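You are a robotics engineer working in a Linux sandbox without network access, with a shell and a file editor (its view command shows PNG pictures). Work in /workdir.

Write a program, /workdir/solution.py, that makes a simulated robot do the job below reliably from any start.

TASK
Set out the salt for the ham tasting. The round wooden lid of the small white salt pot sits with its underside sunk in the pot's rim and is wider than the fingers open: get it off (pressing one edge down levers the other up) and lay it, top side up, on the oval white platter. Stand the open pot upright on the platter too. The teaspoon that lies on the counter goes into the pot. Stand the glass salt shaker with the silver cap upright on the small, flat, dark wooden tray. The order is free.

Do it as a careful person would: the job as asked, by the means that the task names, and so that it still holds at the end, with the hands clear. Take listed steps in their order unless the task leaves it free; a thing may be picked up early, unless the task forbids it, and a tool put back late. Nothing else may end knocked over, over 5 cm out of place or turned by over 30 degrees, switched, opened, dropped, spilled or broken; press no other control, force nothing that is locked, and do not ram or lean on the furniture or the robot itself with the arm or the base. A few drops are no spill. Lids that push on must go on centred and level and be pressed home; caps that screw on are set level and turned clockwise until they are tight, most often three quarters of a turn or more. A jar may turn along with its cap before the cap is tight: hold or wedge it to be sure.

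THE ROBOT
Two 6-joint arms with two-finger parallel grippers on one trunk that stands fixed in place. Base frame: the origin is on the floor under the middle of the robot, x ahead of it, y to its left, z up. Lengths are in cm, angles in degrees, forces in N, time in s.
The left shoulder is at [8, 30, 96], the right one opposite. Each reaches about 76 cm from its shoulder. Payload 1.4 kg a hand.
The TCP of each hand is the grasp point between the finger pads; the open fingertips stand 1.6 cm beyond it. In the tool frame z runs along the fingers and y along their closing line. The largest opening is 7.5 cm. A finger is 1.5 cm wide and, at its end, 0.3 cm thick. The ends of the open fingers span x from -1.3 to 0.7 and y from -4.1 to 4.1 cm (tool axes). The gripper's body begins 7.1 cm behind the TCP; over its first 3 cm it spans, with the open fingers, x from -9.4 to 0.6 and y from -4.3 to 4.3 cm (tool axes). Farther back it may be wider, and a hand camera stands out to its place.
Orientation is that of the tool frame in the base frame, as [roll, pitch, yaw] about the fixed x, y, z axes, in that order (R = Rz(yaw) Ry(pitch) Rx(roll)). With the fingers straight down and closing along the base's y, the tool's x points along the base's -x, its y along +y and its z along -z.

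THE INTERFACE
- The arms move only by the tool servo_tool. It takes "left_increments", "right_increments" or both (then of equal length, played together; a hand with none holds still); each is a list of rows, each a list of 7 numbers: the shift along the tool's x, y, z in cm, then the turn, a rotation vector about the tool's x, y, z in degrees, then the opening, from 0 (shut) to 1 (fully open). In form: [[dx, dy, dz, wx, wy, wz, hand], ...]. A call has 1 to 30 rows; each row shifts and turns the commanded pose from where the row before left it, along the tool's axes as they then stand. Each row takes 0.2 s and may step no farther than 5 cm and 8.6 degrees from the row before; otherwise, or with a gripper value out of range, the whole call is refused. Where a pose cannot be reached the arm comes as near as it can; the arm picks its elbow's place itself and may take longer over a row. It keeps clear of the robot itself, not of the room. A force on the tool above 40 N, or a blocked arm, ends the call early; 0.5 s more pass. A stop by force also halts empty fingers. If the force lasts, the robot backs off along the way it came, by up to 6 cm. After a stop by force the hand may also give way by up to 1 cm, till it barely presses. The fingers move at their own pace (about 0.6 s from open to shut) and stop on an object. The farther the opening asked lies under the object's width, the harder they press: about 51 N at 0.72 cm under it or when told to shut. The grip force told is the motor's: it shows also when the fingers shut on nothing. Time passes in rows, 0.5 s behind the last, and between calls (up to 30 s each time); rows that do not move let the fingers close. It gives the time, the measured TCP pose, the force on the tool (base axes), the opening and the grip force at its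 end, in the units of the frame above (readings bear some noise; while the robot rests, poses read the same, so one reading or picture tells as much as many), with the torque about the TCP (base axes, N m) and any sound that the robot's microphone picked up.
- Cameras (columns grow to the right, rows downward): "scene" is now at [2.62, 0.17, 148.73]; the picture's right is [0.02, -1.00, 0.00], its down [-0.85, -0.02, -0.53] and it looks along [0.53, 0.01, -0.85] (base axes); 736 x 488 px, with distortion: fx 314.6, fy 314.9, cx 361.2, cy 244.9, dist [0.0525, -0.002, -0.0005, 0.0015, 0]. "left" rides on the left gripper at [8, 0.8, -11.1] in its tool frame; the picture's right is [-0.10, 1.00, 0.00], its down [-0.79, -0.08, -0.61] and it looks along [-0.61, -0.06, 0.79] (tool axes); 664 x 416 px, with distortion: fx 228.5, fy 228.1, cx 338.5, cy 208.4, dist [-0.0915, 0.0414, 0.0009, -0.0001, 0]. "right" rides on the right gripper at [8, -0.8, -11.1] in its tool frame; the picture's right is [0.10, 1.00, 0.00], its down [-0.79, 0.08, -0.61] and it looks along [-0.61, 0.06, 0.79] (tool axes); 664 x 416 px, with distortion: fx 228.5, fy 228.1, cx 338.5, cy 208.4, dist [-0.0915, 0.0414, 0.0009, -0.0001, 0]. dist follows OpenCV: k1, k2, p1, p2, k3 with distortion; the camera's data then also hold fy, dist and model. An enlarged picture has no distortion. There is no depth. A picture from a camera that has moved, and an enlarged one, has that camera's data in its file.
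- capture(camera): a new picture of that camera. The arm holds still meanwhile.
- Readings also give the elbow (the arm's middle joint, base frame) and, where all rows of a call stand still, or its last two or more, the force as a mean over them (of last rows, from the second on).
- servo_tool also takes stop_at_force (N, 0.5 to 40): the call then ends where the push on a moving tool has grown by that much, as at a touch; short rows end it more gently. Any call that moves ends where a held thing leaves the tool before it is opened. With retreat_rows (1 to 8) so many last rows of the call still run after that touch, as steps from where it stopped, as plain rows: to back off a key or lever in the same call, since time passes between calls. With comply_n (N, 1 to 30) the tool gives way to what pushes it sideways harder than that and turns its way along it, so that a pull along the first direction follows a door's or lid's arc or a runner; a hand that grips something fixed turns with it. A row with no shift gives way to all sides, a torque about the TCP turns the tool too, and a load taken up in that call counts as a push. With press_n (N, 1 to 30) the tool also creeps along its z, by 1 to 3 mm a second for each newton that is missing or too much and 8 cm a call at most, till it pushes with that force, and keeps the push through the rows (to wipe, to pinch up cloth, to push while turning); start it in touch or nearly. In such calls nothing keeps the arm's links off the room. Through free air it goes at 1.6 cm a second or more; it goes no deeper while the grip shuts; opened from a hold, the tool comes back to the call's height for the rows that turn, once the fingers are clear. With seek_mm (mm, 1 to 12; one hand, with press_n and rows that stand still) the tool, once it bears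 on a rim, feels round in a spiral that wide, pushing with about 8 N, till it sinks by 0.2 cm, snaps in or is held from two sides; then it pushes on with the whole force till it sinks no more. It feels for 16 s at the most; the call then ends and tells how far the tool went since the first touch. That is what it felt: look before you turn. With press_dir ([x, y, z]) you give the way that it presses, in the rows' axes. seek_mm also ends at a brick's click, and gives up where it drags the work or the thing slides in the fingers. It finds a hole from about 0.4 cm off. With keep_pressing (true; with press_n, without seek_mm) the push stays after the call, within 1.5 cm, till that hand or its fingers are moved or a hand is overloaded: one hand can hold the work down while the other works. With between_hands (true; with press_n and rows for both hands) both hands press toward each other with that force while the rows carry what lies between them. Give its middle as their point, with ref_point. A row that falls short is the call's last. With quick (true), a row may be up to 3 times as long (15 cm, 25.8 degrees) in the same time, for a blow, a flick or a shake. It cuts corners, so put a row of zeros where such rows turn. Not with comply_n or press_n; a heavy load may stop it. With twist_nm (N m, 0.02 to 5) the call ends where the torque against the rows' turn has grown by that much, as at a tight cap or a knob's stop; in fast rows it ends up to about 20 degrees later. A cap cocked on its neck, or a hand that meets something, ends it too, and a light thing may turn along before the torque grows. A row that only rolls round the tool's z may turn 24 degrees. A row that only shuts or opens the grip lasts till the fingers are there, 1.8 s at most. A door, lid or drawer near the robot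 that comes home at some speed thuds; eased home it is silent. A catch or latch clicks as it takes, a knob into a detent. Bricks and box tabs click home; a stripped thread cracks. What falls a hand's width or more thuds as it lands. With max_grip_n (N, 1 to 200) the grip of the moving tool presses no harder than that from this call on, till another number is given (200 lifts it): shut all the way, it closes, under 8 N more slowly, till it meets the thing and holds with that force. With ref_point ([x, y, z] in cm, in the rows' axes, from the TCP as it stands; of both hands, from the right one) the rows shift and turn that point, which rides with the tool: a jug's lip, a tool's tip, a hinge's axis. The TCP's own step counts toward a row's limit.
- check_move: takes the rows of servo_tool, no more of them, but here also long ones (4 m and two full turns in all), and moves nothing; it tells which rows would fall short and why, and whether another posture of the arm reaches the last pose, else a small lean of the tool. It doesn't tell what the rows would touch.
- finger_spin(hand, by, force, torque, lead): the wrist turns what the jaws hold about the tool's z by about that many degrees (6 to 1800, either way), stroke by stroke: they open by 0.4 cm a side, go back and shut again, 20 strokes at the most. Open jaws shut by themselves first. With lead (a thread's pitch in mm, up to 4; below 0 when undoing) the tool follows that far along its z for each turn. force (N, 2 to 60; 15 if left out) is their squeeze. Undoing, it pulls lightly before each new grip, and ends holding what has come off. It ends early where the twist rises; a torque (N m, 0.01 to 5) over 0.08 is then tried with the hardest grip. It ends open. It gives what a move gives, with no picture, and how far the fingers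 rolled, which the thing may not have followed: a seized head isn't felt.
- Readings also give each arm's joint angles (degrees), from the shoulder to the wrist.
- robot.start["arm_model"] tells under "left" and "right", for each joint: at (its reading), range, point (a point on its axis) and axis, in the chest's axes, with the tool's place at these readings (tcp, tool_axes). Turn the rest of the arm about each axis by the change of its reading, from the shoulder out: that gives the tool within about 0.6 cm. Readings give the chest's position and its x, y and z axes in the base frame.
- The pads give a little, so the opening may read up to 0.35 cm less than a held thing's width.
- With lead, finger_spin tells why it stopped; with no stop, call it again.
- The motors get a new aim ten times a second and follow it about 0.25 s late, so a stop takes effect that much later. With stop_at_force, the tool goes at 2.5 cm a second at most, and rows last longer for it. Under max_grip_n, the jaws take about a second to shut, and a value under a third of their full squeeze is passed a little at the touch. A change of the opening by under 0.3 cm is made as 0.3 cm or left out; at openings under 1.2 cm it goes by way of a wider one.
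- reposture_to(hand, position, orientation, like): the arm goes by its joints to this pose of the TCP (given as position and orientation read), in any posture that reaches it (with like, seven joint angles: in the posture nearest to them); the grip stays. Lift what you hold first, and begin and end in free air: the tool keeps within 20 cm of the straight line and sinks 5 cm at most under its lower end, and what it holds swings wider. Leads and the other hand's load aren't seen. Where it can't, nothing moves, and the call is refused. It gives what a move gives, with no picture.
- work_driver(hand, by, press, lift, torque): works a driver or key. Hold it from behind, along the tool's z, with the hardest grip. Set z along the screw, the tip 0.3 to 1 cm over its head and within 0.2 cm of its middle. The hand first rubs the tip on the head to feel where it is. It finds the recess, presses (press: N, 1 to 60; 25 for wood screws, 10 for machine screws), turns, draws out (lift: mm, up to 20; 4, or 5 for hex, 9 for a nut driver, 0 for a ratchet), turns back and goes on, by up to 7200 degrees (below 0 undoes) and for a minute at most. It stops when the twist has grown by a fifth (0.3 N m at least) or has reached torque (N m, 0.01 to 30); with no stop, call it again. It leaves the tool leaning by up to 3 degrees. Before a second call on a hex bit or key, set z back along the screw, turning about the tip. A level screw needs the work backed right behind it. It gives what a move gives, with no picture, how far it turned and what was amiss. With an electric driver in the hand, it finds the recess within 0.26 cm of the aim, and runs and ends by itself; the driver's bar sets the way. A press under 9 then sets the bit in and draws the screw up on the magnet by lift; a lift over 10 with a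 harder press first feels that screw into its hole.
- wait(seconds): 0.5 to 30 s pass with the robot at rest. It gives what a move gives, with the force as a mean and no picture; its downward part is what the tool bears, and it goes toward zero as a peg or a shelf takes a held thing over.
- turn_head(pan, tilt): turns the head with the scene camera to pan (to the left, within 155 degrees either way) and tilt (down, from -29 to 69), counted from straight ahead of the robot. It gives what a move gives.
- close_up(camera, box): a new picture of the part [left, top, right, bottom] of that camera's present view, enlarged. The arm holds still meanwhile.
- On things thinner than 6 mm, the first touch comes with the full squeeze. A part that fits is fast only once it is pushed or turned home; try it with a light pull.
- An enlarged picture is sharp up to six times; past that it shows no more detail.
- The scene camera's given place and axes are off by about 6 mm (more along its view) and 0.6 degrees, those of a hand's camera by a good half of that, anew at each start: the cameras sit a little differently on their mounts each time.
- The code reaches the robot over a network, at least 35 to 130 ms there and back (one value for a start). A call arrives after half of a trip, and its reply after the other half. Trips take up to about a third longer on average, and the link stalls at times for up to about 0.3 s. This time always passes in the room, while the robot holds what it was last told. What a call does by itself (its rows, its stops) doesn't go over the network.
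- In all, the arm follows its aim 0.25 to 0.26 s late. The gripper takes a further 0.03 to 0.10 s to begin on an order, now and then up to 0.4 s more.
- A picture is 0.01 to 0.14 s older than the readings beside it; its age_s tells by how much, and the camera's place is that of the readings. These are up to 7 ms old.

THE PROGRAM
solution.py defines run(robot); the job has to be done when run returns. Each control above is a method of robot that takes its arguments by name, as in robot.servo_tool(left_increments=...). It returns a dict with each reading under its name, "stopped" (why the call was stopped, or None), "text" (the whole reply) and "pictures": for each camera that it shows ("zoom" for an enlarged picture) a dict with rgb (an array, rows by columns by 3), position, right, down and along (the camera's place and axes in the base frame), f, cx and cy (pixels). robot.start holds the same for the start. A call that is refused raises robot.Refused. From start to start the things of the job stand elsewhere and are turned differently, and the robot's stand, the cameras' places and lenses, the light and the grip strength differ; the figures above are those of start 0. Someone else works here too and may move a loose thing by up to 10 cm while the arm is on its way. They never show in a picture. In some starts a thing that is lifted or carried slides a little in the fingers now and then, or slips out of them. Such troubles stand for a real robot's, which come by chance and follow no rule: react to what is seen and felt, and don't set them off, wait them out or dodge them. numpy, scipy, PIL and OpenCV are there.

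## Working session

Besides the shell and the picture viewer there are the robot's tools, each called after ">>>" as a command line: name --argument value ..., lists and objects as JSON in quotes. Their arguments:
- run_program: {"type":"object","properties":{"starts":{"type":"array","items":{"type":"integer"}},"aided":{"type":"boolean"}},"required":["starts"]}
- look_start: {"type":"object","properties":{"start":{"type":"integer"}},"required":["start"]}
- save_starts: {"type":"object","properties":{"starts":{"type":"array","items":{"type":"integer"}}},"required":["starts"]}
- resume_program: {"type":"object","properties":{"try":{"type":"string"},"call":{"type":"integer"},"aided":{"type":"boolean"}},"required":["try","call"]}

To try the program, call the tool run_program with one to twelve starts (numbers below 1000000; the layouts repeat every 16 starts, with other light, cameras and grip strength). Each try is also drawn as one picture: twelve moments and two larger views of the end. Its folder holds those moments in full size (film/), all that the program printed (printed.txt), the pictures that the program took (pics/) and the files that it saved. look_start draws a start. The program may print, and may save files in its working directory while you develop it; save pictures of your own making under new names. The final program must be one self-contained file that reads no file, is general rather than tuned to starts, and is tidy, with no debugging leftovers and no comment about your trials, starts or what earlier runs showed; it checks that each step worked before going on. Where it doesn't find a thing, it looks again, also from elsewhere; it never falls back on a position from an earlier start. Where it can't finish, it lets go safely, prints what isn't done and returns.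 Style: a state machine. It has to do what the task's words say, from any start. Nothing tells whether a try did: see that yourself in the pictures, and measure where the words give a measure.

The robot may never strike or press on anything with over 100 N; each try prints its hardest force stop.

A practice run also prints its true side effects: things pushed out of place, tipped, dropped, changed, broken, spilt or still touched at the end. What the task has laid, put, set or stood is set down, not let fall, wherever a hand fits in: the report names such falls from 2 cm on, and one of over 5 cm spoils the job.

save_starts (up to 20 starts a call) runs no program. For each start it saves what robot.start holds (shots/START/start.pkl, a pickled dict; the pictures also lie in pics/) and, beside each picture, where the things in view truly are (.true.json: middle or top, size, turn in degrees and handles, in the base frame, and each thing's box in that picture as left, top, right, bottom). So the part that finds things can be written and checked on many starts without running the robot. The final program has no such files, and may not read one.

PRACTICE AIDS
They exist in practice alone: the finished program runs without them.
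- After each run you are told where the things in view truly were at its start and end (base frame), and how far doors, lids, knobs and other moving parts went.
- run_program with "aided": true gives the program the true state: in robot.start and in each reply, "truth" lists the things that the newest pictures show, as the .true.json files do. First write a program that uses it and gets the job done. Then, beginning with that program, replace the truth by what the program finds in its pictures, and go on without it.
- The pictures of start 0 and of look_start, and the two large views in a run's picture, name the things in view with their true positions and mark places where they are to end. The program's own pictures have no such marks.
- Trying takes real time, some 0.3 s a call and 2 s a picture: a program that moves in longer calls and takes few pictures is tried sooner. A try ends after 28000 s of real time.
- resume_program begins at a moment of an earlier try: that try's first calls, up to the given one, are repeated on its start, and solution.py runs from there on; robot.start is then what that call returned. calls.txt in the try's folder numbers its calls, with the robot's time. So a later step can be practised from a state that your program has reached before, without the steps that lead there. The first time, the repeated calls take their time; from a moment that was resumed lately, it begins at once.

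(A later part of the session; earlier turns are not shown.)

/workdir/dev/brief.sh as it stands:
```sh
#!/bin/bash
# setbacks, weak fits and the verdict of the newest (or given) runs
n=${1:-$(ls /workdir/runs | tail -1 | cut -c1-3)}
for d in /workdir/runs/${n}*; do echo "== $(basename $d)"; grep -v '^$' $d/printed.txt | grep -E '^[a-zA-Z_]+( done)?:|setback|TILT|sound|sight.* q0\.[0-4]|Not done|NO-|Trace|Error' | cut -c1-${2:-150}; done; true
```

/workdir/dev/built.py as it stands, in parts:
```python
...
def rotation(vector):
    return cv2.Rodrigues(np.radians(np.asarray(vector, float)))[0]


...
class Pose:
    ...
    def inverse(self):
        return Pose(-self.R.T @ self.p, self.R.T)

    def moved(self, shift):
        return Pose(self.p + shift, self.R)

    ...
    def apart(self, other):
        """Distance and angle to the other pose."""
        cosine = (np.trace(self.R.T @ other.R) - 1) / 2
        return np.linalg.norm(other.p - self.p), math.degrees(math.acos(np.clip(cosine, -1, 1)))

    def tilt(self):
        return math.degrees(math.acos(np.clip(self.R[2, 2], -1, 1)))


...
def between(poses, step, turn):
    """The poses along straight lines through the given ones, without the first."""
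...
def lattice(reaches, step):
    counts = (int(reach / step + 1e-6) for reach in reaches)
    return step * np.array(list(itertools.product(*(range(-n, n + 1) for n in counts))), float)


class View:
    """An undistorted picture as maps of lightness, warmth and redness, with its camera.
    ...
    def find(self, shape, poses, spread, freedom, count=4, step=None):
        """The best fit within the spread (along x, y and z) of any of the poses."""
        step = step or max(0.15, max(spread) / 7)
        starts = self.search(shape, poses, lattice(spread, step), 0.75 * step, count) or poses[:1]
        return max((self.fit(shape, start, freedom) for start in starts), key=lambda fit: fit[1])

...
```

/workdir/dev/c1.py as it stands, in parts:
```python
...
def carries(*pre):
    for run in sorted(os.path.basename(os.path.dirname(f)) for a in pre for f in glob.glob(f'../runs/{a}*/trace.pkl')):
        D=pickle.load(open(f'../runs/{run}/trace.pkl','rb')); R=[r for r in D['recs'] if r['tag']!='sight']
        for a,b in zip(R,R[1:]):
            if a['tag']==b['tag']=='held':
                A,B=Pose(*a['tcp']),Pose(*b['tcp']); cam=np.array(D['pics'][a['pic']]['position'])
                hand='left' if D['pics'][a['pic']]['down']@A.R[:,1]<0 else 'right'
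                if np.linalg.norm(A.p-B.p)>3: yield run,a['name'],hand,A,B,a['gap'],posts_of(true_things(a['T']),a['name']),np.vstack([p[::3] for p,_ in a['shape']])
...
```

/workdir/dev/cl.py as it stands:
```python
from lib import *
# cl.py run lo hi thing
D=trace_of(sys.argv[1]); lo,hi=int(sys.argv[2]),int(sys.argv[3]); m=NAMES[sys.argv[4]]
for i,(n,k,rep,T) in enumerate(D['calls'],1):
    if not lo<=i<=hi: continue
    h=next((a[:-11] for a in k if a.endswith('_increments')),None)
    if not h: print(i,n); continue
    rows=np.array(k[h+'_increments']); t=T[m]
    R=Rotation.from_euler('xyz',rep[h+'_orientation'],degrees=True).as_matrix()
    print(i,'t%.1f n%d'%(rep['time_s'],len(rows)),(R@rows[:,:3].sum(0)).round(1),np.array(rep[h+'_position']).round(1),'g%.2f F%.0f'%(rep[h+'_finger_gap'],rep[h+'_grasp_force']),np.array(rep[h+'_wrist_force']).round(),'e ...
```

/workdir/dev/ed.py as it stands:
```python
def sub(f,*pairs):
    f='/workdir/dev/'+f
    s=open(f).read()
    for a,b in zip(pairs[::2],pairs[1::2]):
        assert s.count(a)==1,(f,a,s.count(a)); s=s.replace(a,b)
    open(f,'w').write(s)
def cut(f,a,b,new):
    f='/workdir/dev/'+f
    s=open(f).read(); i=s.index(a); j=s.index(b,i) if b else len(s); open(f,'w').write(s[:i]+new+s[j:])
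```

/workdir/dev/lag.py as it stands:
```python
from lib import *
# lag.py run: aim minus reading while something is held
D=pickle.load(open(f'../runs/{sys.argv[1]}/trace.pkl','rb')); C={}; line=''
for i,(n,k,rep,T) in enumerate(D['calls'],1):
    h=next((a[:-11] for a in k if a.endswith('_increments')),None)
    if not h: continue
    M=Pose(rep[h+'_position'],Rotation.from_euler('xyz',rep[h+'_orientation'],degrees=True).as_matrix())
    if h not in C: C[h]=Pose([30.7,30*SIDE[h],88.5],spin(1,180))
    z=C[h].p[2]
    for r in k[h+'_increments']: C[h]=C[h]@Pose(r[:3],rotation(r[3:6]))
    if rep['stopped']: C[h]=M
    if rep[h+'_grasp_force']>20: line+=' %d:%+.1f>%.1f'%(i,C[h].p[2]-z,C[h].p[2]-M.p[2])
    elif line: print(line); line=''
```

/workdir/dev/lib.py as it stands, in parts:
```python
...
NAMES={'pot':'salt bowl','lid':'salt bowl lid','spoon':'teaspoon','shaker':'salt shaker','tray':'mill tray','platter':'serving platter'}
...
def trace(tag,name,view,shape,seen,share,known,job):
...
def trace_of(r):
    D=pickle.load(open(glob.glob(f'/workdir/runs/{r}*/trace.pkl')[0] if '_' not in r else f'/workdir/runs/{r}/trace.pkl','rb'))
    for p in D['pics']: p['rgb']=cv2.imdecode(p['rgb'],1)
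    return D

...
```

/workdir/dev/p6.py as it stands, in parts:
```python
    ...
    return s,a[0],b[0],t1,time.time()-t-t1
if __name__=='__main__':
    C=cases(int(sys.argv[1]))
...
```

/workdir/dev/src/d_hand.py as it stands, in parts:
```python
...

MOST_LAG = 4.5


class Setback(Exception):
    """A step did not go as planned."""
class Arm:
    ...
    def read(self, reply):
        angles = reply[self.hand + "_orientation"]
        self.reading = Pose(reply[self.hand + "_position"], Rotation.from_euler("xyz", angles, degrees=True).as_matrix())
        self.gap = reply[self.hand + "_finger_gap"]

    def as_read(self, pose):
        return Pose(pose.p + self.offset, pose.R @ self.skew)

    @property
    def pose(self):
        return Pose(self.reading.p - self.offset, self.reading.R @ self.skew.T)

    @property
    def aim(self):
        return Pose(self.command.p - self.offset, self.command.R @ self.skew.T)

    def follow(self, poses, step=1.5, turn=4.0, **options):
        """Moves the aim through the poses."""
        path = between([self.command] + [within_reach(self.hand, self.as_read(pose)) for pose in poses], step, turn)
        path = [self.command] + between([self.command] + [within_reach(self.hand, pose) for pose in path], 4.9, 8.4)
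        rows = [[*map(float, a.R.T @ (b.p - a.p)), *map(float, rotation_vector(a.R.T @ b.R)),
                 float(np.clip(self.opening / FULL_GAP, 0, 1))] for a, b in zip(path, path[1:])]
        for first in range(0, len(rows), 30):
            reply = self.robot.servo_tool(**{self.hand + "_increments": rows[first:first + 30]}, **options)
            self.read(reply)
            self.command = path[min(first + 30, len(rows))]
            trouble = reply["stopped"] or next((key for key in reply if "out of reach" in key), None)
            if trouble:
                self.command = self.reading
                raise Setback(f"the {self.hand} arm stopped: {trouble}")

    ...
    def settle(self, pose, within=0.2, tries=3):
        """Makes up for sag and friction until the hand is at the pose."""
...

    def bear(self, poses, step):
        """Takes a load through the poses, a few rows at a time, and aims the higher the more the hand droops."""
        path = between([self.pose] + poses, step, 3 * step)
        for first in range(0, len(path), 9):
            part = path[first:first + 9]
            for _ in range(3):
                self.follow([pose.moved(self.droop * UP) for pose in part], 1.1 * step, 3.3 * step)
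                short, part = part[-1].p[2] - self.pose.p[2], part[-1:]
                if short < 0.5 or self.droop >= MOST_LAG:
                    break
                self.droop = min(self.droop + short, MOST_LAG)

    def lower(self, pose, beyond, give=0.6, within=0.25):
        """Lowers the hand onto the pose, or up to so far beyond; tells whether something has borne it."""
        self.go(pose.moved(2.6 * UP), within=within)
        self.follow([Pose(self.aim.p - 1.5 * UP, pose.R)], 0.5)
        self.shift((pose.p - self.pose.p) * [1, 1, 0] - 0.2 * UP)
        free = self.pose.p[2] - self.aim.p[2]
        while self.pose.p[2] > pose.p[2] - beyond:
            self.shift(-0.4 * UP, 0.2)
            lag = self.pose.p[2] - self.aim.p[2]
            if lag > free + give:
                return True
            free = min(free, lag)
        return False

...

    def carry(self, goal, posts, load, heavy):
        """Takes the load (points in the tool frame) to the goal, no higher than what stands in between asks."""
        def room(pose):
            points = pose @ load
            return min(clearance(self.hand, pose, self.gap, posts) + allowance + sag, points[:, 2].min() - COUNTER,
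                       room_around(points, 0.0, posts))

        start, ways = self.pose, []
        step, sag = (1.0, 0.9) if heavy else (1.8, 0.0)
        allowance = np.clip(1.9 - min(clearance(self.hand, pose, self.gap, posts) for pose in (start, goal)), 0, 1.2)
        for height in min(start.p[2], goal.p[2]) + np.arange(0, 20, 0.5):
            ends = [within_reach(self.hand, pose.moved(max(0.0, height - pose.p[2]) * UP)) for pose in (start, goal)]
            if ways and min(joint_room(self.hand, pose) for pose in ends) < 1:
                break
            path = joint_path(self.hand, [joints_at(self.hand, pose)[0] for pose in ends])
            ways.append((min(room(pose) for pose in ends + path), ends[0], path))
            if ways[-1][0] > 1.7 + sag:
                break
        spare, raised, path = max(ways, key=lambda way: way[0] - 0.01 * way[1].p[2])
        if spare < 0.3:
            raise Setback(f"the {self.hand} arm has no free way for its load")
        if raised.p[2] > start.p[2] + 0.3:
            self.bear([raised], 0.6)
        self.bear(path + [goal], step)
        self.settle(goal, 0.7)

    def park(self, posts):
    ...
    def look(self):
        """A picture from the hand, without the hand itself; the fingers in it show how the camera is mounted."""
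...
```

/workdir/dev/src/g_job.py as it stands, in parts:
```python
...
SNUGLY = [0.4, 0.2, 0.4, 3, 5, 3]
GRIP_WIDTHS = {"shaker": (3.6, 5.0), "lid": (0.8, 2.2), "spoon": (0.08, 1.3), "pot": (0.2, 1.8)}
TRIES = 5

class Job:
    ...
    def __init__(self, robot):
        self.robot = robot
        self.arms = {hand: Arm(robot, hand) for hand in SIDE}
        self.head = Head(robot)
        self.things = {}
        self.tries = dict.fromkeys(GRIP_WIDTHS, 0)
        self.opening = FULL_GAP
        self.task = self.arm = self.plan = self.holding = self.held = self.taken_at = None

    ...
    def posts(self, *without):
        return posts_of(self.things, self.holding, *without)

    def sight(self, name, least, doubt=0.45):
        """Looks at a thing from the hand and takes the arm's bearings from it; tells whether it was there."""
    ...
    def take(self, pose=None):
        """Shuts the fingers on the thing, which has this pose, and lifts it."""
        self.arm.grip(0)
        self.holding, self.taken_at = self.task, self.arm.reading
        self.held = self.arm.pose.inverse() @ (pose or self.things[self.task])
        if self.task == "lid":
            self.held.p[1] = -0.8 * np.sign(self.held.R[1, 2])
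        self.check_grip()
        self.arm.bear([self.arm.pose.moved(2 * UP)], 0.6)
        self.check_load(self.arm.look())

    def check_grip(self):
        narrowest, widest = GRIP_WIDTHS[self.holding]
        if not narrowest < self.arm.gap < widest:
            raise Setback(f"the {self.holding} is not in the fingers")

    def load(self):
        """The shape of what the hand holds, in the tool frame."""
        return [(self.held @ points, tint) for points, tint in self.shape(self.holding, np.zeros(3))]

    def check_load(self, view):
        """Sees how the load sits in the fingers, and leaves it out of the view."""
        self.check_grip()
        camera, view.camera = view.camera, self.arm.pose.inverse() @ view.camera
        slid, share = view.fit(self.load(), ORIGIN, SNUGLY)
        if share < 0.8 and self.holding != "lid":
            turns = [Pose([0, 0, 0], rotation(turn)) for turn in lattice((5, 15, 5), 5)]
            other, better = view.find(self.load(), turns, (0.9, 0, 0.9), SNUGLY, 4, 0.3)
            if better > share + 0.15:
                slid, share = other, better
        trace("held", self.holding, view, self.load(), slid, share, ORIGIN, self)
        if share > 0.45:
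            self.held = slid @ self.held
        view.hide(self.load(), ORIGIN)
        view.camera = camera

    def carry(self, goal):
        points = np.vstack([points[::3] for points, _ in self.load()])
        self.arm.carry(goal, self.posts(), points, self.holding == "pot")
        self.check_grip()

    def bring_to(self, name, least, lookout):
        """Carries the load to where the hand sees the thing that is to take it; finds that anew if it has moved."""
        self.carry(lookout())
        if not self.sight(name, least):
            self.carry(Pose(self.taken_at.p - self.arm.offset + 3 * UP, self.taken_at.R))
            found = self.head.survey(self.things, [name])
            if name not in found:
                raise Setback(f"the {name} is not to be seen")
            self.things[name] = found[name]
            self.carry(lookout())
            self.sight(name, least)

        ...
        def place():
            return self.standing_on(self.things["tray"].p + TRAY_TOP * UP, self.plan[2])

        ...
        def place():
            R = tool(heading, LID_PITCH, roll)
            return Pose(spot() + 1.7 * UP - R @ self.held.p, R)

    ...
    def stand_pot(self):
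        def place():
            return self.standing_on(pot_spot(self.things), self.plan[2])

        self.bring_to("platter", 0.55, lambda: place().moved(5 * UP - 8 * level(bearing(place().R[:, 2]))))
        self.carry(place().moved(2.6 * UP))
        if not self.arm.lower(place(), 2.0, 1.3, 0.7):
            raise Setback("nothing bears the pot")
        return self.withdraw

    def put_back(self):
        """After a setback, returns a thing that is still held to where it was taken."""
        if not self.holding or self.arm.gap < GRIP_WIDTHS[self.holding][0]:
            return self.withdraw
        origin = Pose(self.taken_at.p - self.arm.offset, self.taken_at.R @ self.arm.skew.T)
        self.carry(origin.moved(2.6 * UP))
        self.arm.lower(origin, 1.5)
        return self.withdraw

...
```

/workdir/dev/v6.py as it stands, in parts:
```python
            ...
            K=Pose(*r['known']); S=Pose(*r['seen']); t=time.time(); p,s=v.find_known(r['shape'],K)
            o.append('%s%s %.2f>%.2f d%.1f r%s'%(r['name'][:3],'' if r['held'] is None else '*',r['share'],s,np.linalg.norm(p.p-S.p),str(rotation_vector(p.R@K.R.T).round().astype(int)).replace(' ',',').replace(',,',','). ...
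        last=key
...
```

```bash
cd /workdir/dev; ./brief.sh 028 130; grep -v '^$' ../runs/028_start55/printed.txt | head -14 | cut -c1-200; python cl.py 028_start55 22 50 tray | cut -c1-150; python - <<'E'
from lib import *
cv2.imwrite('/tmp/a.png',cv2.imread('../runs/028_start55/seq.png')[:444])
E
```

```text
== 028_start52
== 028_start53
== 028_start54
== 028_start55
stand_shaker: the right arm stopped: stopped in row 4 (right hand): the held thing left the tool; the commanded pose is now the me
  setback t52 c30 tcp [ 64.73 -21.88 103.37] lag [0. 0. 0.] gap 0.00 aker [ 62.8 -21.8  96.1] t1
== 028_start56
== 028_start57
dip_spoon: the right arm stopped: stopped in row 1 (right hand): the held thing left the tool; the commanded pose is now the measu
  setback t176 c104 tcp [ 37.94 -10.95  94.65] lag [0. 0. 0.] gap 0.00 poon [ 37.8 -11.6  90.7] t0
dip_spoon: the right arm stopped: stopped in row 9 (right hand): the held thing left the tool; the commanded pose is now the measu
  setback t224 c134 tcp [41.82 -0.27 97.36] lag [0. 0. 0.] gap 0.00 poon [41.9 -3.3 90.7] t13
== 028_start58
== 028_start59
== 028_start60
== 028_start61
== 028_start62
  TILT c148 bowl [ 59.1 -27.5 100.4] t14 gaps 7.50 0.90
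== 028_start63
survey t12 c9 plat 0.91 plat 0.94 shak 0.84 pot 0.85 spoo 0.99 tray 0.84 | err 0.3 0.7 0.5 0.1 0.1/1 0.1
      bowl [43.5 22.  93. ] t0 |  lid [43.5 22.  96.4] t0 | poon [43.3  3.9 90.7] t0 | aker [45.8 -7.6 96.1] t0 | tray [ 65.2 -22.5  90.4] t0 | tter [63.   5.  91.4] t0
  sight shaker t29 c12 q0.71 d [ 0.23 -0.59 -0.33] rot [-3.  1. -0.] gap 7.51 aker [45.8 -7.6 96.1] t0
  sight shaker t34 c17 q0.73 d [ 0.16 -0.11 -0.32] rot [-0.  0. -0.] gap 7.51 aker [45.8 -7.6 96.1] t0
  held shaker t44 c25 q0.76 d [ 0.16 -0.14 -0.06] rot [ 1. -1. -1.] gap 4.42 -> [44.6 -8.1 97.9] t3 aker [45.1 -7.8 97.9] t4
  held shaker t50 c29 q0.45 d [ 0.06  0.13 -0.49] rot [-1.  3.  2.] gap 4.22 -> [ 59.9 -22.7 100.1] t6 aker [ 60.4 -22.1  96.2] t4
  sight tray t50 c29 q0.61 d [ 0.44 -2.09  0.68] rot [-2. -2. -2.] gap 4.22 tray [ 68.4 -24.2  90.4] t0
stand_shaker: the right arm stopped: stopped in row 4 (right hand): the held thing left the tool; the commanded pose is now the measured one
  setback t52 c30 tcp [ 64.73 -21.88 103.37] lag [0. 0. 0.] gap 0.00 aker [ 62.8 -21.8  96.1] t1
survey t62 c34 plat 1.00 shak 0.95 pot 0.82 spoo 0.99 tray 0.78 | err 0.3 0.9 1.0 0.1 0.1/1 0.1
      bowl [43.5 22.  93. ] t0 |  lid [43.5 22.  96.4] t0 | poon [43.3  3.9 90.7] t0 | aker [ 62.7 -21.7  96.1] t0 | tray [ 70.6 -25.   90.4] t0 | tter [63.   5.  91.4] t0
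  sight shaker t73 c36 q0.71 d [ 0.88 -0.53 -0.53] rot [-2.  0. -0.] gap 7.51 aker [ 62.7 -21.7  96.1] t0
  sight shaker t78 c39 q0.75 d [ 0.05 -0.39 -0.09] rot [-0.  0. -0.] gap 7.51 aker [ 62.7 -21.7  96.1] t0
  held shaker t86 c45 q0.83 d [ 0.01 -0.06 -0.04] rot [ 1. -1. -2.] gap 4.45 -> [ 61.  -21.7  97.6] t4 aker [ 62.  -21.5  97.6] t5
22 t41.2 n7 [0. 0. 0.] [46.3 -7.6 97.8] g4.42 F56 [2. 1. 2.] el109 [ 65.2 -22.5  90.4] t0 y-1.0  
23 t42.8 n5 [0.2 0.1 2.2] [45.6 -8.  98. ] g4.42 F56 [-2. -1. -4.] el107 [ 65.2 -22.5  90.4] t0 y-1.0  
24 t44.0 n3 [0.1 0.1 1.8] [45.8 -7.9 99.6] g4.42 F57 [-2. -1. -6.] el103 [ 65.2 -22.5  90.4] t0 y-1.0  
25 capture
26 t46.7 n9 [ 8.2 -8.4  0.9] [ 54.7 -15.3 101.5] g4.22 F56 [-8. -2. -1.] el83 [ 65.2 -22.5  90.4] t0 y-1.0  
27 t48.9 n8 [ 5.5 -8.3 -0. ] [ 61.  -22.6 101.6] g4.22 F56 [-8. -1.  0.] el68 [ 67.7 -24.   90.5] t0 y12.0  
28 t49.6 n1 [ 0.7 -0.1 -0.6] [ 61.7 -22.8 101.5] g4.22 F56 [-9.  0.  0.] el66 [ 68.4 -24.2  90.4] t0 y13.0  
29 capture
30 t52.5 n4 [ 3.4 -0.8  1.6] [ 65.7 -23.4 103.6] g0.00 F43 [0. 0. 0.] el46 [ 70.6 -25.   90.4] t0 y14.0 stopped in row 4 (right hand): the held thing 
31 t54.9 n7 [0. 0. 0.] [ 65.7 -23.4 103.6] g7.51 F0 [2. 0. 1.] el46 [ 70.6 -25.   90.4] t0 y14.0  
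32 t57.5 n10 [-7.1 -1.1  5.4] [ 58.9 -24.5 108.7] g7.51 F0 [7. 2. 3.] el62 [ 70.6 -25.   90.4] t0 y14.0  
33 t62.2 n20 [-50.1   3.6   0.7] [ 18.7 -47.9 109.7] g7.51 F0 [ 0. -2.  4.] el112 [ 70.6 -25.   90.4] t0 y14.0  
34 close_up
35 t73.3 n21 [19.4 44.2 -3.7] [ 53.6 -22.7 102.3] g7.51 F0 [-5. -2. -1.] el107 [ 70.6 -25.   90.4] t0 y14.0  
36 capture
37 t76.8 n7 [ 5.2  0.6 -3. ] [ 58.9 -22.   99.6] g7.51 F0 [-4. -1. -1.] el97 [ 70.6 -25.   90.4] t0 y14.0  
38 t77.5 n1 [0.4 0.2 0. ] [ 59.4 -21.9  99.6] g7.51 F0 [-5. -1. -1.] el96 [ 70.6 -25.   90.4] t0 y14.0  
39 capture
40 t80.3 n4 [ 3.1  0.  -2.1] [ 62.4 -21.7  97.6] g7.51 F0 [-6. -1. -1.] el89 [ 70.6 -25.   90.4] t0 y14.0  
41 t81.3 n1 [ 0.4  0.1 -0.1] [ 62.9 -21.6  97.6] g7.51 F0 [-9. -2. -2.] el88 [ 70.6 -25.   90.4] t0 y14.0  
42 t83.5 n7 [0. 0. 0.] [ 63.  -21.7  97.8] g4.45 F56 [-4. -1. -0.] el87 [ 70.6 -25.   90.4] t0 y14.0  
43 t85.1 n5 [-0.1 -0.1  2.3] [ 62.3 -21.7  97.9] g4.45 F56 [-4.  0. -4.] el85 [ 70.6 -25.   90.4] t0 y14.0  
44 t86.3 n3 [0.1 0.  1.8] [ 62.4 -21.8  99.3] g4.45 F56 [-2.  1. -4.] el81 [ 70.6 -25.   90.4] t0 y14.0  
45 capture
46 t87.5 n2 [-0.6 -0.1  0.1] [ 61.7 -21.8 100. ] g4.45 F56 [-2. -1. -4.] el78 [ 70.6 -25.   90.4] t0 y14.0  
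47 t89.2 n6 [ 4.6 -3.7  1. ] [ 66.4 -25.3 101.5] g4.45 F56 [-8. -1. -4.] el62 [ 70.6 -25.   90.4] t0 y14.0  
48 t90.0 n1 [ 0.7  0.  -0.7] [ 67.1 -25.3 100.8] g4.45 F56 [-12.  -1.  -6.] el60 [ 70.6 -25.   90.4] t0 y14.0  
49 capture
50 t92.0 n4 [3.  0.1 1.2] [ 70.2 -25.2 102.3] g4.42 F56 [-11.  -1.  -5.] el36 [ 70.6 -25.   90.4] t0 y14.0  
```

View /tmp/a.png

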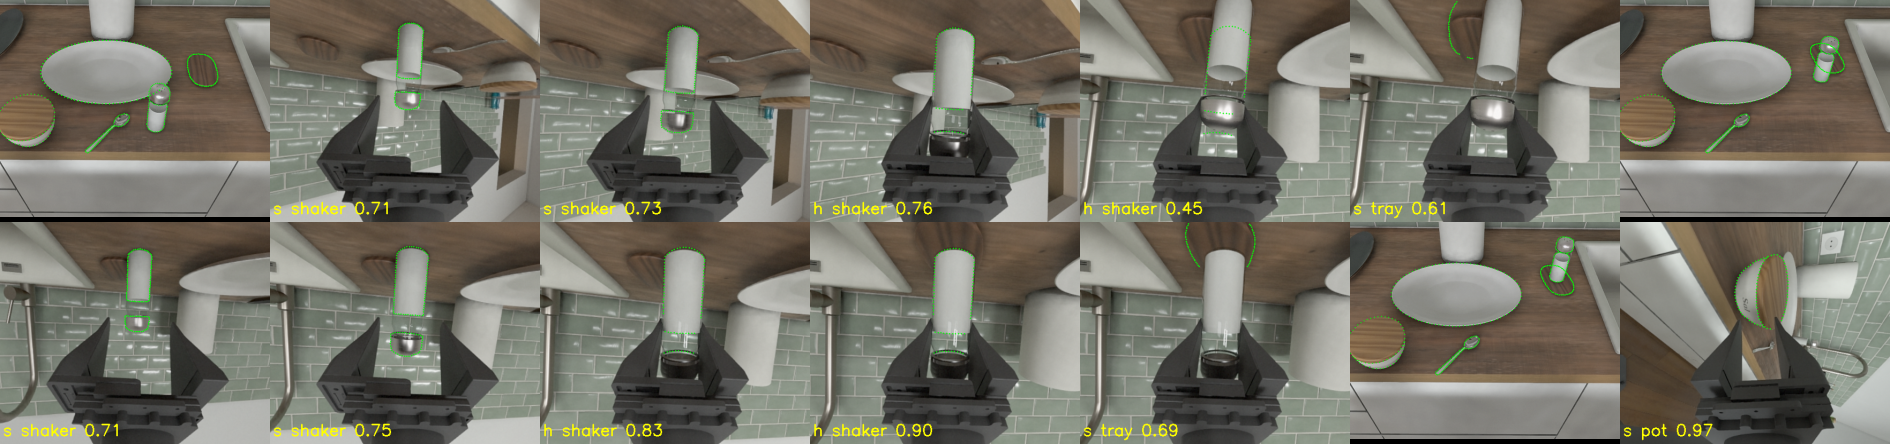

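```bash
cd /workdir/dev; python - <<'E'
from ed import *
cut('src/d_hand.py','    @property\n    def pose(self):','    def follow(','''    def freed(self, pose):
        return Pose(pose.p - self.offset, pose.R @ self.skew.T)

    @property
    def pose(self):
        return self.freed(self.reading)

    @property
    def aim(self):
        return self.freed(self.command)

''')
cut('src/d_hand.py','    def bear(self','    def lower(','''    def bear(self, poses, step, steady=lambda: True):
        """Takes a load through the poses by short stretches, and aims the higher the more the hand droops.

        Gives up, and tells so, where the load is not steady after a stretch.
        """
        path = between([self.pose] + poses, step, 3 * step)
        for stretch in np.array_split(path, math.ceil(len(path) * step / STRETCH)):
            for _ in range(3):
                self.follow([pose.moved(self.droop * UP) for pose in stretch], 1.1 * step, 3.3 * step)
                short, stretch = stretch[-1].p[2] - self.pose.p[2], stretch[-1:]
                if short < 0.5 or self.droop >= MOST_LAG:
                    break
                self.droop = min(self.droop + short, MOST_LAG)
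            if not steady():
                return False
        return True

''')
sub('src/d_hand.py','MOST_LAG = 4.5\n','MOST_LAG, STRETCH = 4.5, 9.0\n',
'def carry(self, goal, posts, load, heavy):','def carry(self, goal, posts, load, heavy, steady):',
'''        if raised.p[2] > start.p[2] + 0.3:
            self.bear([raised], 0.6)
        self.bear(path + [goal], step)
        self.settle(goal, 0.7)
''','''        if raised.p[2] > start.p[2] + 0.3 and not self.bear([raised], 0.6, steady):
            return False
        if not self.bear(path + [goal], step, steady):
            return False
        self.settle(goal, 0.7)
        return True
''',
'''no higher than what stands in between asks."""''','''no higher than what stands in between asks.

        Tells whether it has got there with the load steady.
        """''')
sub('src/g_job.py','TRIES = 5','SLIDES = {"shaker": 4.5, "lid": 0.0, "spoon": 0.0, "pot": 1.5}  # how far a thing can slide down and still be held\nTRIES = 5',
'self.held = self.taken_at = None','self.held = self.home = None',
'''        self.holding, self.taken_at = self.task, self.arm.reading
        self.held = self.arm.pose.inverse() @ (pose or self.things[self.task])
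''','''        self.holding, self.held = self.task, self.arm.pose.inverse() @ (pose or self.things[self.task])
''',
'''np.sign(self.held.R[1, 2])
''','''np.sign(self.held.R[1, 2])
        self.home = self.arm.reading @ self.held
''',
'''            turns = [Pose([0, 0, 0], rotation(turn)) for turn in lattice((5, 15, 5), 5)]
            other, better = view.find(self.load(), turns, (0.9, 0, 0.9), SNUGLY, 4, 0.3)
''','''            slides = [Pose(-drop * self.arm.pose.R[2], rotation(turn)) for turn in lattice((5, 15, 5), 5)
                      for drop in np.arange(0, SLIDES[self.holding] + 1, 1.5)]
            other, better = view.find(self.load(), slides, (0.9, 0, 0.9), SNUGLY, 6, 0.3)
''',
'''        self.carry(lookout())
        if not self.sight(name, least):
            self.carry(Pose(self.taken_at.p - self.arm.offset + 3 * UP, self.taken_at.R))
''','''        self.carry(lookout)
        if not self.sight(name, least):
            self.carry(self.at_home, 3.0)
''',
'            self.carry(lookout())\n','            self.carry(lookout)\n',
'self.carry(place().moved(2.6 * UP))','self.carry(place, 2.6)',
'''        origin = Pose(self.taken_at.p - self.arm.offset, self.taken_at.R @ self.arm.skew.T)
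        self.carry(origin.moved(2.6 * UP))
        self.arm.lower(origin, 1.5)
''','''        self.carry(self.at_home, 2.6)
        self.arm.lower(self.at_home(), 1.5)
''')
cut('src/g_job.py','    def carry(self, goal):','    def bring_to','''    def steady(self):
        """Whether the load still sits in the fingers as it did."""
        before = self.held
        self.check_grip()
        if SLIDES[self.holding]:
            self.check_load(self.arm.look())
        distance, angle = before.apart(self.held)
        return distance < 0.9 and angle < 8

    def carry(self, goal, above=0.0):
        """Carries the load until the hand is above the pose that the goal gives; plans anew when the load slides."""
        for _ in range(TRIES):
            points = np.vstack([points[::3] for points, _ in self.load()])
            if self.arm.carry(goal().moved(above * UP), self.posts(), points, self.holding == "pot", self.steady):
                return
        raise Setback(f"the {self.holding} keeps sliding")

    def at_home(self):
        """The hand's pose with which the load is where it was taken."""
        return self.arm.freed(self.home @ self.held.inverse())

''')
E
cat > k1.py <<'E'
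from lib import *
import os,time
# replays the load checks of recorded runs with the wide search
for run in sorted(os.path.basename(os.path.dirname(f)) for a in sys.argv[1:] for f in glob.glob(f'../runs/{a}*/trace.pkl')):
    D=trace_of(run); line=''
    for r in D['recs']:
        if r['tag']!='held' or not SLIDES[r['name']]: continue
        v=View(D['pics'][r['pic']]); v.camera=Pose(*r['camera']); v.usable=np.unpackbits(r['usable'])[:v.usable.size].reshape(v.usable.shape).astype(np.float32)
        tcp=Pose(*r['tcp']); load=r['shape']; t=time.time(); slid,share=v.fit(load,ORIGIN,SNUGLY); line+=' | %s %.2f'%(r['name'][0],share)
        if share<.8:
            slides=[Pose(-drop*tcp.R[2],rotation(turn)) for turn in lattice((5,15,5),5) for drop in np.arange(0,SLIDES[r['name']]+1,1.5)]
            o,b=v.find(load,slides,(.9,0,.9),SNUGLY,6,.3); line+='>%.2f'%b
            if b>share+.15:
                c=tcp@o@Pose(*r['held'])@[0,0,{'shaker':6.1,'pot':3}[r['name']]]; line+=' JUMP %s true %s (%.1fs)'%(c.round(1),r['T'][NAMES[r['name']]]['centre'],time.time()-t)
    print(run[-2:],line)
E
python k1.py 028
```

```text
52  | s 0.88 | s 0.84 | p 0.95 | p 0.64>0.68
53  | s 0.83 | s 0.83 | p 0.84 | p 0.80
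54  | s 0.98 | s 0.95 | p 0.79>0.92 | p 0.49>0.55
55  | s 0.76>0.85 | s 0.45>0.83 JUMP [ 60.1 -22.5  96.1] true [60.4, -22.1, 96.2] (0.6s) | s 0.83 | s 0.90 | p 0.82 | p 0.76>0.78
56  | s 0.82 | s 0.84 | p 0.93 | p 0.78>0.84
57  | s 0.88 | s 0.79>0.75 | p 0.89 | p 0.74>0.81
58  | s 0.94 | s 0.90 | p 0.95 | p 0.92
59  | s 0.96 | s 0.87 | p 0.85 | p 0.54>0.71 JUMP [ 61.2 -27.4  99. ] true [60.5, -26.5, 98.9] (0.4s)
60  | s 0.89 | s 0.88 | p 0.73>0.93 JUMP [49.5 27.6 94.7] true [48.9, 28.0, 94.6] (0.4s) | p 0.60>0.67
61  | s 0.84 | s 0.84 | p 0.69>0.81 | p 0.23>0.81 JUMP [ 62.7 -16.5  97.2] true [61.9, -15.4, 97.0] (0.4s)
62  | s 0.92 | s 0.90 | p 0.57>0.94 JUMP [50.6 -1.  93.7] true [50.0, -0.7, 93.5] (0.3s) | p 0.60>0.59
63  | s 0.85 | s 0.86 | p 0.82 | p 0.59>0.71
```

>>> run_program --starts '[55,57,45]' --aided true

```text
start 55: the program ran to its end; ended at 339 s after 191 calls; force stops 0; side effects: none; picture: runs/029_start55/film.png
truly, at the start (base frame, cm): salt bowl lid middle [43.5, 22.0, 96.4], turned -90.0 degrees; serving platter middle [63.0, 5.0, 91.4], turned -90.0 degrees; teaspoon middle [43.3, 3.9, 90.7], turned -44.0 degrees; salt bowl middle [43.5, 22.0, 93.0], turned -90.0 degrees; salt shaker middle [45.8, -7.6, 96.1], turned 57.0 degrees; mill tray middle [65.2, -22.5, 90.4], turned -1.0 degrees; salt shaker cap middle [45.8, -7.6, 102.6], turned 57.0 degrees; hob four zone key middle [45.8, 63.8, 90.6], slid to -0.0 (shut 0.0, open 0.2)
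truly, at the end (base frame, cm): salt bowl lid middle [62.5, -2.3, 91.7], turned -109.0 degrees; serving platter middle [63.0, 5.1, 91.4], turned -89.0 degrees; teaspoon middle [64.8, 11.5, 95.5], turned -153.0 degrees; salt bowl middle [62.4, 10.2, 93.6], turned -119.0 degrees; salt shaker middle [65.6, -22.2, 97.0], turned 35.0 degrees; mill tray middle [65.2, -22.5, 90.4], turned -2.0 degrees; hob four zone key middle [45.8, 63.8, 90.6], slid to -0.0 (shut 0.0, open 0.2); hob three zone key middle [45.8, 67.8, 90.6], slid to -0.0 (shut 0.0, open 0.2)
truly, parts that move: hob four zone key slides from 0 (shut) to 2 (open) mm: -0 at the start, -0 to -0 on the way, -0 at the end; hob three zone key slides from 0 (shut) to 2 (open) mm: -0 at the start, -0 to -0 on the way, -0 at the end; linen top drawer slides from 0 (shut) to 410 (open) mm: 0 at the start, 0 to 0 on the way, 0 at the end

start 57: the program ran to its end; ended at 305 s after 183 calls; force stops 0; side effects: none; picture: runs/029_start57/film.png
truly, at the start (base frame, cm): salt bowl lid middle [40.0, 16.1, 96.4], turned -90.0 degrees; serving platter middle [59.5, -0.9, 91.4], turned -90.0 degrees; teaspoon middle [37.1, -11.3, 90.7], turned -157.0 degrees; salt bowl middle [40.0, 16.1, 93.0], turned -90.0 degrees; salt shaker middle [41.2, -20.1, 96.1], turned -15.0 degrees; mill tray middle [58.9, -33.0, 90.4], turned 52.0 degrees; hob four zone key middle [35.8, 53.8, 90.6], slid to -0.0 (shut 0.0, open 0.2); hob three zone key middle [35.8, 57.8, 90.6], slid to -0.0 (shut 0.0, open 0.2); salt shaker cap middle [41.2, -20.1, 102.6], turned -15.0 degrees; hob two zone key middle [35.8, 61.8, 90.6], slid to -0.0 (shut 0.0, open 0.2); hob one zone key middle [35.8, 65.8, 90.6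], slid to -0.0 (shut 0.0, open 0.2); spoon rest middle [71.3, 28.5, 91.0], turned -90.0 degrees
truly, at the end (base frame, cm): salt bowl lid middle [59.5, -8.1, 91.7], turned -118.0 degrees; serving platter middle [59.4, -0.7, 91.4], turned -88.0 degrees; teaspoon middle [61.5, 4.9, 95.5], turned -168.0 degrees; salt bowl middle [58.6, 4.5, 93.6], turned -120.0 degrees; salt shaker middle [58.7, -33.1, 97.0], turned -34.0 degrees; mill tray middle [58.9, -33.0, 90.4], turned 52.0 degrees; hob four zone key middle [35.8, 53.8, 90.6], slid to -0.0 (shut 0.0, open 0.2); hob three zone key middle [35.8, 57.8, 90.6], slid to -0.0 (shut 0.0, open 0.2); hob two zone key middle [35.8, 61.8, 90.6], slid to -0.0 (shut 0.0, open 0.2); hob one zone key middle [35.8, 65.8, 90.6], slid to -0.0 (shut 0.0, open 0.2); salt shaker cap middle [58.7, -33.1, 103.5], turned -34.0 degrees
truly, parts that move: hob four zone key slides from 0 (shut) to 2 (open) mm: -0 at the start, -0 to -0 on the way, -0 at the end; hob three zone key slides from 0 (shut) to 2 (open) mm: -0 at the start, -0 to -0 on the way, -0 at the end; hob two zone key slides from 0 (shut) to 2 (open) mm: -0 at the start, -0 to -0 on the way, -0 at the end; hob one zone key slides from 0 (shut) to 2 (open) mm: -0 at the start, -0 to -0 on the way, -0 at the end; hob plus key slides from 0 (shut) to 2 (open) mm: -0 at the start, -0 to -0 on the way, -0 at the end; hob minus key slides from 0 (shut) to 2 (open) mm: -0 at the start, -0 to -0 on the way, -0 at the end; hob power key slides from 0 (shut) to 2 (open) mm: -0 at the start, -0 to -0 on the way, -0 at the end; linen top drawer slides from 0 (shut) to 410 (open) mm: 0 at the start, 0 to 0 on the way, 0 at the end

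start 45: the program ran to its end; ended at 314 s after 184 calls; force stops 0; side effects: none; picture: runs/029_start45/film.png
truly, at the start (base frame, cm): salt bowl lid middle [50.0, 9.9, 96.4], turned -90.0 degrees; serving platter middle [69.5, -7.1, 91.4], turned -90.0 degrees; teaspoon middle [45.4, -2.8, 90.7], turned -21.0 degrees; salt bowl middle [50.0, 9.9, 93.0], turned -90.0 degrees; salt shaker middle [43.1, -12.7, 96.1], turned -23.0 degrees; mill tray middle [46.8, -25.9, 90.4], turned 98.0 degrees; salt shaker cap middle [43.1, -12.7, 102.6], turned -23.0 degrees
truly, at the end (base frame, cm): salt bowl lid middle [70.6, 0.4, 91.8], turned -109.0 degrees; serving platter middle [69.5, -7.1, 91.4], turned -90.0 degrees; teaspoon middle [66.7, -14.3, 95.4], turned 44.0 degrees; salt bowl middle [68.3, -12.3, 93.6], turned -106.0 degrees; salt shaker middle [47.9, -25.6, 97.0], turned -41.0 degrees; mill tray middle [46.8, -25.9, 90.4], turned 98.0 degrees; salt shaker cap middle [47.9, -25.6, 103.5], turned -41.0 degrees
truly, parts that move: hob one zone key slides from 0 (shut) to 2 (open) mm: -0 at the start, -0 to -0 on the way, -0 at the end; hob four zone key slides from 0 (shut) to 2 (open) mm: -0 at the start, -0 to -0 on the way, -0 at the end; hob three zone key slides from 0 (shut) to 2 (open) mm: -0 at the start, -0 to -0 on the way, -0 at the end; hob two zone key slides from 0 (shut) to 2 (open) mm: -0 at the start, -0 to -0 on the way, -0 at the end; linen top drawer slides from 0 (shut) to 410 (open) mm: 0 at the start, 0 to 0 on the way, 0 at the end
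```

```bash
cd /workdir/dev; ./brief.sh 029 130; for s in 55 45; do grep -v '^$' ../runs/029_start$s/printed.txt | grep -E 'held (shaker|pot)' | cut -c1-170; done; python lag.py 029_start45 | tail -1
```

```text
== 029_start45
== 029_start55
  sight spoon t150 c91 q0.07 d [-0.86 -1.01  0.15] rot [-2.  1. -1.] gap 2.96 poon [44.5 -4.7 90.7] t13
take_spoon: the spoon is not where it was seen
  setback t150 c91 tcp [42.1   4.77 94.74] lag [ 0.26 -0.16 -0.43] gap 2.96 poon [44.5 -4.7 90.7] t13
== 029_start57
  held shaker t44 c25 q0.86 d [ 0.19 -0.14 -0.05] rot [ 1. -2. -2.] gap 4.45 -> [44.6 -8.  97.8] t2 aker [45.1 -7.7 97.8] t4
  held shaker t45 c27 q0.77 d [-0.03 -0.   -0.02] rot [-0.  0.  0.] gap 4.45 -> [ 49.5 -11.8  99.3] t3 aker [ 50.  -11.4  99.4] t6
  held shaker t48 c29 q0.93 d [ 0.06 -0.03  0.03] rot [-0. -0.  0.] gap 4.45 -> [ 53.6 -15.2  99.7] t3 aker [ 54.1 -14.7  99.8] t5
  held shaker t49 c31 q0.81 d [ 0.01  0.06 -0.08] rot [0. 0. 0.] gap 4.45 -> [ 57.5 -19.3 100.1] t3 aker [ 58.1 -18.9 100.2] t5
  held shaker t51 c33 q0.89 d [0.03 0.   0.02] rot [ 0. -0. -0.] gap 4.45 -> [ 59.8 -22.9  99.9] t2 aker [ 60.5 -22.5 100. ] t5
  held shaker t52 c35 q0.92 d [-0.05 -0.01 -0.03] rot [ 0.  1. -0.] gap 4.45 -> [ 60.3 -22.9  99.2] t4 aker [ 61.  -22.5  99.2] t5
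  held pot t283 c159 q0.92 d [-0.01 -0.29 -0.  ] rot [ 5. -4. -2.] gap 0.92 -> [42.9 21.7 94.6] t5 bowl [42.7 21.7 94.5] t6
  held pot t286 c161 q0.91 d [-0.05  0.01 -0.1 ] rot [ 0.  0. -0.] gap 0.92 -> [41.9 21.7 97.3] t7 bowl [41.8 21.8 97.2] t7
  held pot t288 c163 q0.79 d [-0.03  0.01 -0.05] rot [ 0.  0. -0.] gap 0.92 -> [47.1 18.1 98.6] t6 bowl [47.  18.2 98.5] t7
  held pot t291 c165 q0.66 d [-0.06 -0.01 -0.12] rot [ 0.  1. -1.] gap 0.92 -> [52.6 14.1 99.1] t5 bowl [52.5 14.1 98.7] t6
  held pot t293 c167 q0.64 d [0.   0.   0.04] rot [-0. -0. -0.] gap 0.92 -> [53.5 13.7 98.4] t5 bowl [53.4 13.5 98.1] t6
  held pot t296 c169 q0.75 d [-0.06 -0.03  0.01] rot [ 0.  0. -0.] gap 0.92 -> [52.2 13.6 99.3] t10 bowl [52.4 13.8 99.3] t10
  held pot t299 c171 q0.60 d [ 0.14 -0.02 -0.06] rot [-1.  1.  1.] gap 0.92 -> [56.8 11.8 99.5] t7 bowl [57.1 11.7 99.3] t6
  held pot t303 c174 q0.62 d [-0.09  0.08  0.14] rot [ 1. -4.  0.] gap 0.88 -> [60.1 10.5 95.8] t3 bowl [60.3 10.4 95.6] t2
  held shaker t45 c26 q0.67 d [0.08 0.08 0.18] rot [ 0. -1. -0.] gap 4.40 -> [ 42.4 -13.3  97.7] t2 aker [ 42.3 -13.   96.2] t0
  held shaker t47 c28 q0.72 d [-0.23  0.   -0.29] rot [-0. -1.  0.] gap 4.32 -> [ 42.7 -18.1  99.1] t3 aker [ 42.5 -17.6  97.2] t2
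  held shaker t50 c30 q0.72 d [ 0.   -0.02 -0.  ] rot [-0.  0.  0.] gap 4.32 -> [ 43.  -22.8  99.7] t2 aker [ 42.8 -22.2  97.7] t1
  held shaker t52 c32 q0.77 d [-0.12 -0.02 -0.02] rot [ 0.  1. -0.] gap 4.32 -> [ 42.7 -26.7 100.2] t3 aker [ 42.5 -26.2  98.2] t0
  held shaker t52 c33 q0.76 d [-0.06 -0.    0.01] rot [-0.  1. -0.] gap 4.32 -> [ 42.7 -26.7 100.2] t4 aker [ 42.5 -26.2  98.2] t0
  held pot t242 c143 q0.84 d [ 0.56  0.25 -0.02] rot [ -0. -14.   1.] gap 1.00 -> [49.4  9.3 94. ] t9 bowl [49.2  9.8 93.7] t7
  held pot t246 c145 q0.73 d [-0.04 -0.02 -0.05] rot [-0. -0.  0.] gap 1.00 -> [48.5  8.7 99.9] t6 bowl [48.4  9.2 99.8] t7
  held pot t250 c148 q0.68 d [-0.03  0.01 -0.01] rot [-1. -1.  0.] gap 1.00 -> [52.6  3.  98.8] t6 bowl [52.3  3.6 98.6] t9
  held pot t253 c150 q0.42 d [-0.06 -0.11 -0.1 ] rot [-2.  5.  1.] gap 0.92 -> [56.1 -4.2 99. ] t5 bowl [56.1 -3.3 98.8] t8
  held pot t256 c152 q0.48 d [-0.75 -0.   -0.8 ] rot [-4.  4.  6.] gap 0.88 -> [ 58.  -11.4  99.5] t12 bowl [ 58.4 -10.7  98.8] t8
  held pot t259 c154 q0.66 d [0.43 0.   0.17] rot [-3. -1. -6.] gap 0.88 -> [ 59.9 -16.9  98.4] t6 bowl [ 59.9 -16.3  98. ] t6
  held pot t262 c157 q0.58 d [ 0.34 -0.04  0.42] rot [ 5. 11. -0.] gap 0.84 -> [ 60.7 -17.1  98.4] t9 bowl [ 61.3 -16.2  98.1] t3
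  held pot t265 c159 q0.58 d [ 0.02 -0.    0.01] rot [-0.  1. -0.] gap 0.80 -> [ 59.8 -17.2 100.5] t14 bowl [ 60.1 -16.5 100.2] t6
  held pot t268 c161 q0.45 d [-0.01 -0.01  0.06] rot [-0. -2. -0.] gap 0.80 -> [ 64.1 -15.1 100. ] t7 bowl [ 64.4 -14.7  99.7] t3
  held pot t271 c164 q0.73 d [-0.03 -0.15  0.72] rot [ 3. -6.  1.] gap 0.80 -> [ 67.5 -13.3  95.2] t2 bowl [ 67.2 -13.   95.1] t2
  held pot t274 c166 q0.43 d [-0.01  0.04 -0.24] rot [ 1.  5. -1.] gap 0.80 -> [ 66.1 -13.8  98.2] t6 bowl [ 66.2 -13.3  97.8] t3
  held pot t276 c168 q0.37 d [-0.04 -0.   -0.13] rot [ 1.  1. -1.] gap 0.80 -> [ 66.5 -13.6  97.9] t2 bowl [ 66.3 -12.9  97.8] t4
 139:+0.0>-1.3 140:+2.8>1.2 141:+1.7>2.2 142:+1.0>2.7 144:+4.5>1.4 146:+0.1>3.0 147:+0.7>3.1 149:+0.1>3.0 151:+0.0>2.9 153:-1.2>2.9 155:-0.2>1.5 156:-1.4>1.2 158:+2.5>1.6 160:+0.0>2.1 162:-3.1>4.0 163:+0.9>4.4 165:+1.6>3.2 167:-1.0>2.4 169:-1.6>1.8 170:+0.0>2.0 171:-1.5>2.4 172:-0.2>2.1 173:-0.4>1.7 174:-0.4>1.8 175:-0.4>1.7 176:-0.4>1.4 177:-0.4>1.0 178:-0.4>0.7
```

```bash
cd /workdir/dev; cat > k2.py <<'E'
from lib import *
import os,multiprocessing as mp
cv2.setNumThreads(1)
def one(run):
    D=trace_of(run); out=[]
    for r in D['recs']:
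        if r['tag']!='held' or not SLIDES[r['name']]: continue
        v=View(D['pics'][r['pic']]); v.camera=Pose(*r['camera']); v.usable=np.unpackbits(r['usable'])[:v.usable.size].reshape(v.usable.shape).astype(np.float32)
        tcp=Pose(*r['tcp']); load=r['shape']; slid,share=v.fit(load,ORIGIN,SNUGLY)
        slides=[Pose(-drop*tcp.R[2],rotation(turn)) for turn in lattice((5,15,5),5) for drop in np.arange(0,SLIDES[r['name']]+1,1.5)]
        o,b=v.find(load,slides,(.9,0,.9),SNUGLY,6,.3); t=r['T'][NAMES[r['name']]]
        def err(s):
            P=tcp@s@Pose(*r['held']); return (P@[0,0,{'shaker':6.1,'pot':3}[r['name']]])[2]-t['centre'][2],P.tilt()-t.get('tilt',0)
        d,a=slid.apart(o)
        if d>.5 or a>6: out.append((r['name'],round(b-share,2),run[:3]+'/'+run[-2:],'%.2f>%.2f'%(share,b),'dz %.1f>%.1f'%(err(slid)[0],err(o)[0]),'dt %.0f>%.0f'%(err(slid)[1],err(o)[1])))
    return out
if __name__=='__main__':
    runs=sorted(os.path.basename(os.path.dirname(f)) for a in sys.argv[1:] for f in glob.glob(f'../runs/{a}*/trace.pkl'))
    with mp.Pool(2) as P: o=sorted(sum(P.map(one,runs),[]))
    for x in o:
        if x[1]>.02: print(*x)
E
python k2.py 021 022 025 028 029
```

```text
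pot 0.03 029/57 0.71>0.74 dz 0.0>-0.1 dt 1>-0
pot 0.04 021/43 0.60>0.65 dz -0.2>-0.3 dt -5>9
pot 0.04 028/52 0.64>0.68 dz -0.1>0.3 dt -0>-2
pot 0.04 029/45 0.37>0.40 dz 0.1>-0.4 dt -2>3
pot 0.05 028/54 0.49>0.55 dz -0.3>-0.4 dt -4>-1
pot 0.05 028/56 0.78>0.84 dz 0.0>-0.1 dt 1>3
pot 0.05 029/45 0.58>0.63 dz 0.3>0.3 dt 8>3
pot 0.06 022/45 0.55>0.61 dz 0.2>0.0 dt 0>-0
pot 0.06 028/53 0.84>0.91 dz 0.2>-0.0 dt -1>4
pot 0.06 028/63 0.82>0.88 dz 0.3>0.1 dt 3>0
pot 0.06 029/45 0.68>0.74 dz 0.2>0.0 dt -3>1
pot 0.06 029/55 0.60>0.66 dz 0.2>0.2 dt 1>3
pot 0.07 025/48 0.85>0.92 dz 0.1>0.0 dt -0>-2
pot 0.07 028/57 0.74>0.81 dz 0.2>-0.1 dt 1>9
pot 0.07 028/60 0.60>0.67 dz 0.1>-0.1 dt 1>3
pot 0.1 025/48 0.63>0.73 dz 0.7>0.6 dt -2>-1
pot 0.11 028/59 0.85>0.96 dz 0.2>0.3 dt 0>-1
pot 0.12 028/63 0.59>0.71 dz 0.0>0.2 dt -2>4
pot 0.12 029/45 0.73>0.86 dz 0.1>-0.0 dt -1>0
pot 0.13 028/54 0.79>0.92 dz 0.2>0.1 dt 4>0
pot 0.13 028/61 0.69>0.81 dz 0.2>0.3 dt 1>8
pot 0.15 029/45 0.42>0.56 dz 0.2>0.2 dt -3>-3
pot 0.15 029/45 0.42>0.58 dz 0.5>0.3 dt 0>6
pot 0.16 029/45 0.32>0.48 dz 0.6>0.7 dt -3>4
pot 0.18 029/55 0.74>0.92 dz 0.3>0.1 dt -3>-1
pot 0.19 022/45 0.77>0.95 dz 0.2>0.2 dt -1>-0
pot 0.19 029/45 0.48>0.66 dz 0.6>0.4 dt 2>0
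pot 0.2 028/60 0.73>0.93 dz 0.3>0.1 dt 4>2
pot 0.22 025/51 0.59>0.82 dz 0.2>-0.0 dt 5>-1
pot 0.27 029/45 0.57>0.84 dz 0.3>0.3 dt 2>2
pot 0.3 021/46 0.58>0.88 dz 0.1>-0.1 dt 2>-1
pot 0.35 021/45 0.29>0.64 dz 2.2>0.1 dt 2>1
pot 0.37 028/62 0.57>0.94 dz 0.2>0.2 dt 4>-2
pot 0.37 029/45 0.36>0.73 dz 0.3>0.1 dt 4>0
pot 0.57 028/61 0.23>0.81 dz 1.8>0.2 dt 5>-1
shaker 0.03 028/59 0.96>0.99 dz -0.2>-0.4 dt -0>2
shaker 0.04 025/48 0.88>0.93 dz -0.0>-0.2 dt 2>-1
shaker 0.06 022/45 0.77>0.82 dz -0.3>-0.6 dt -1>-1
shaker 0.07 025/51 0.92>0.99 dz 0.1>-0.0 dt 3>5
shaker 0.09 029/45 0.76>0.85 dz 2.0>-0.1 dt 4>0
shaker 0.1 028/55 0.76>0.85 dz -0.0>-0.2 dt -1>-2
shaker 0.12 029/45 0.72>0.84 dz 2.0>-0.1 dt 1>1
shaker 0.13 029/45 0.77>0.90 dz 2.0>-0.3 dt 3>3
shaker 0.15 029/45 0.72>0.87 dz 1.9>-0.3 dt 1>-2
shaker 0.38 028/55 0.45>0.83 dz 3.9>-0.1 dt 2>1
```

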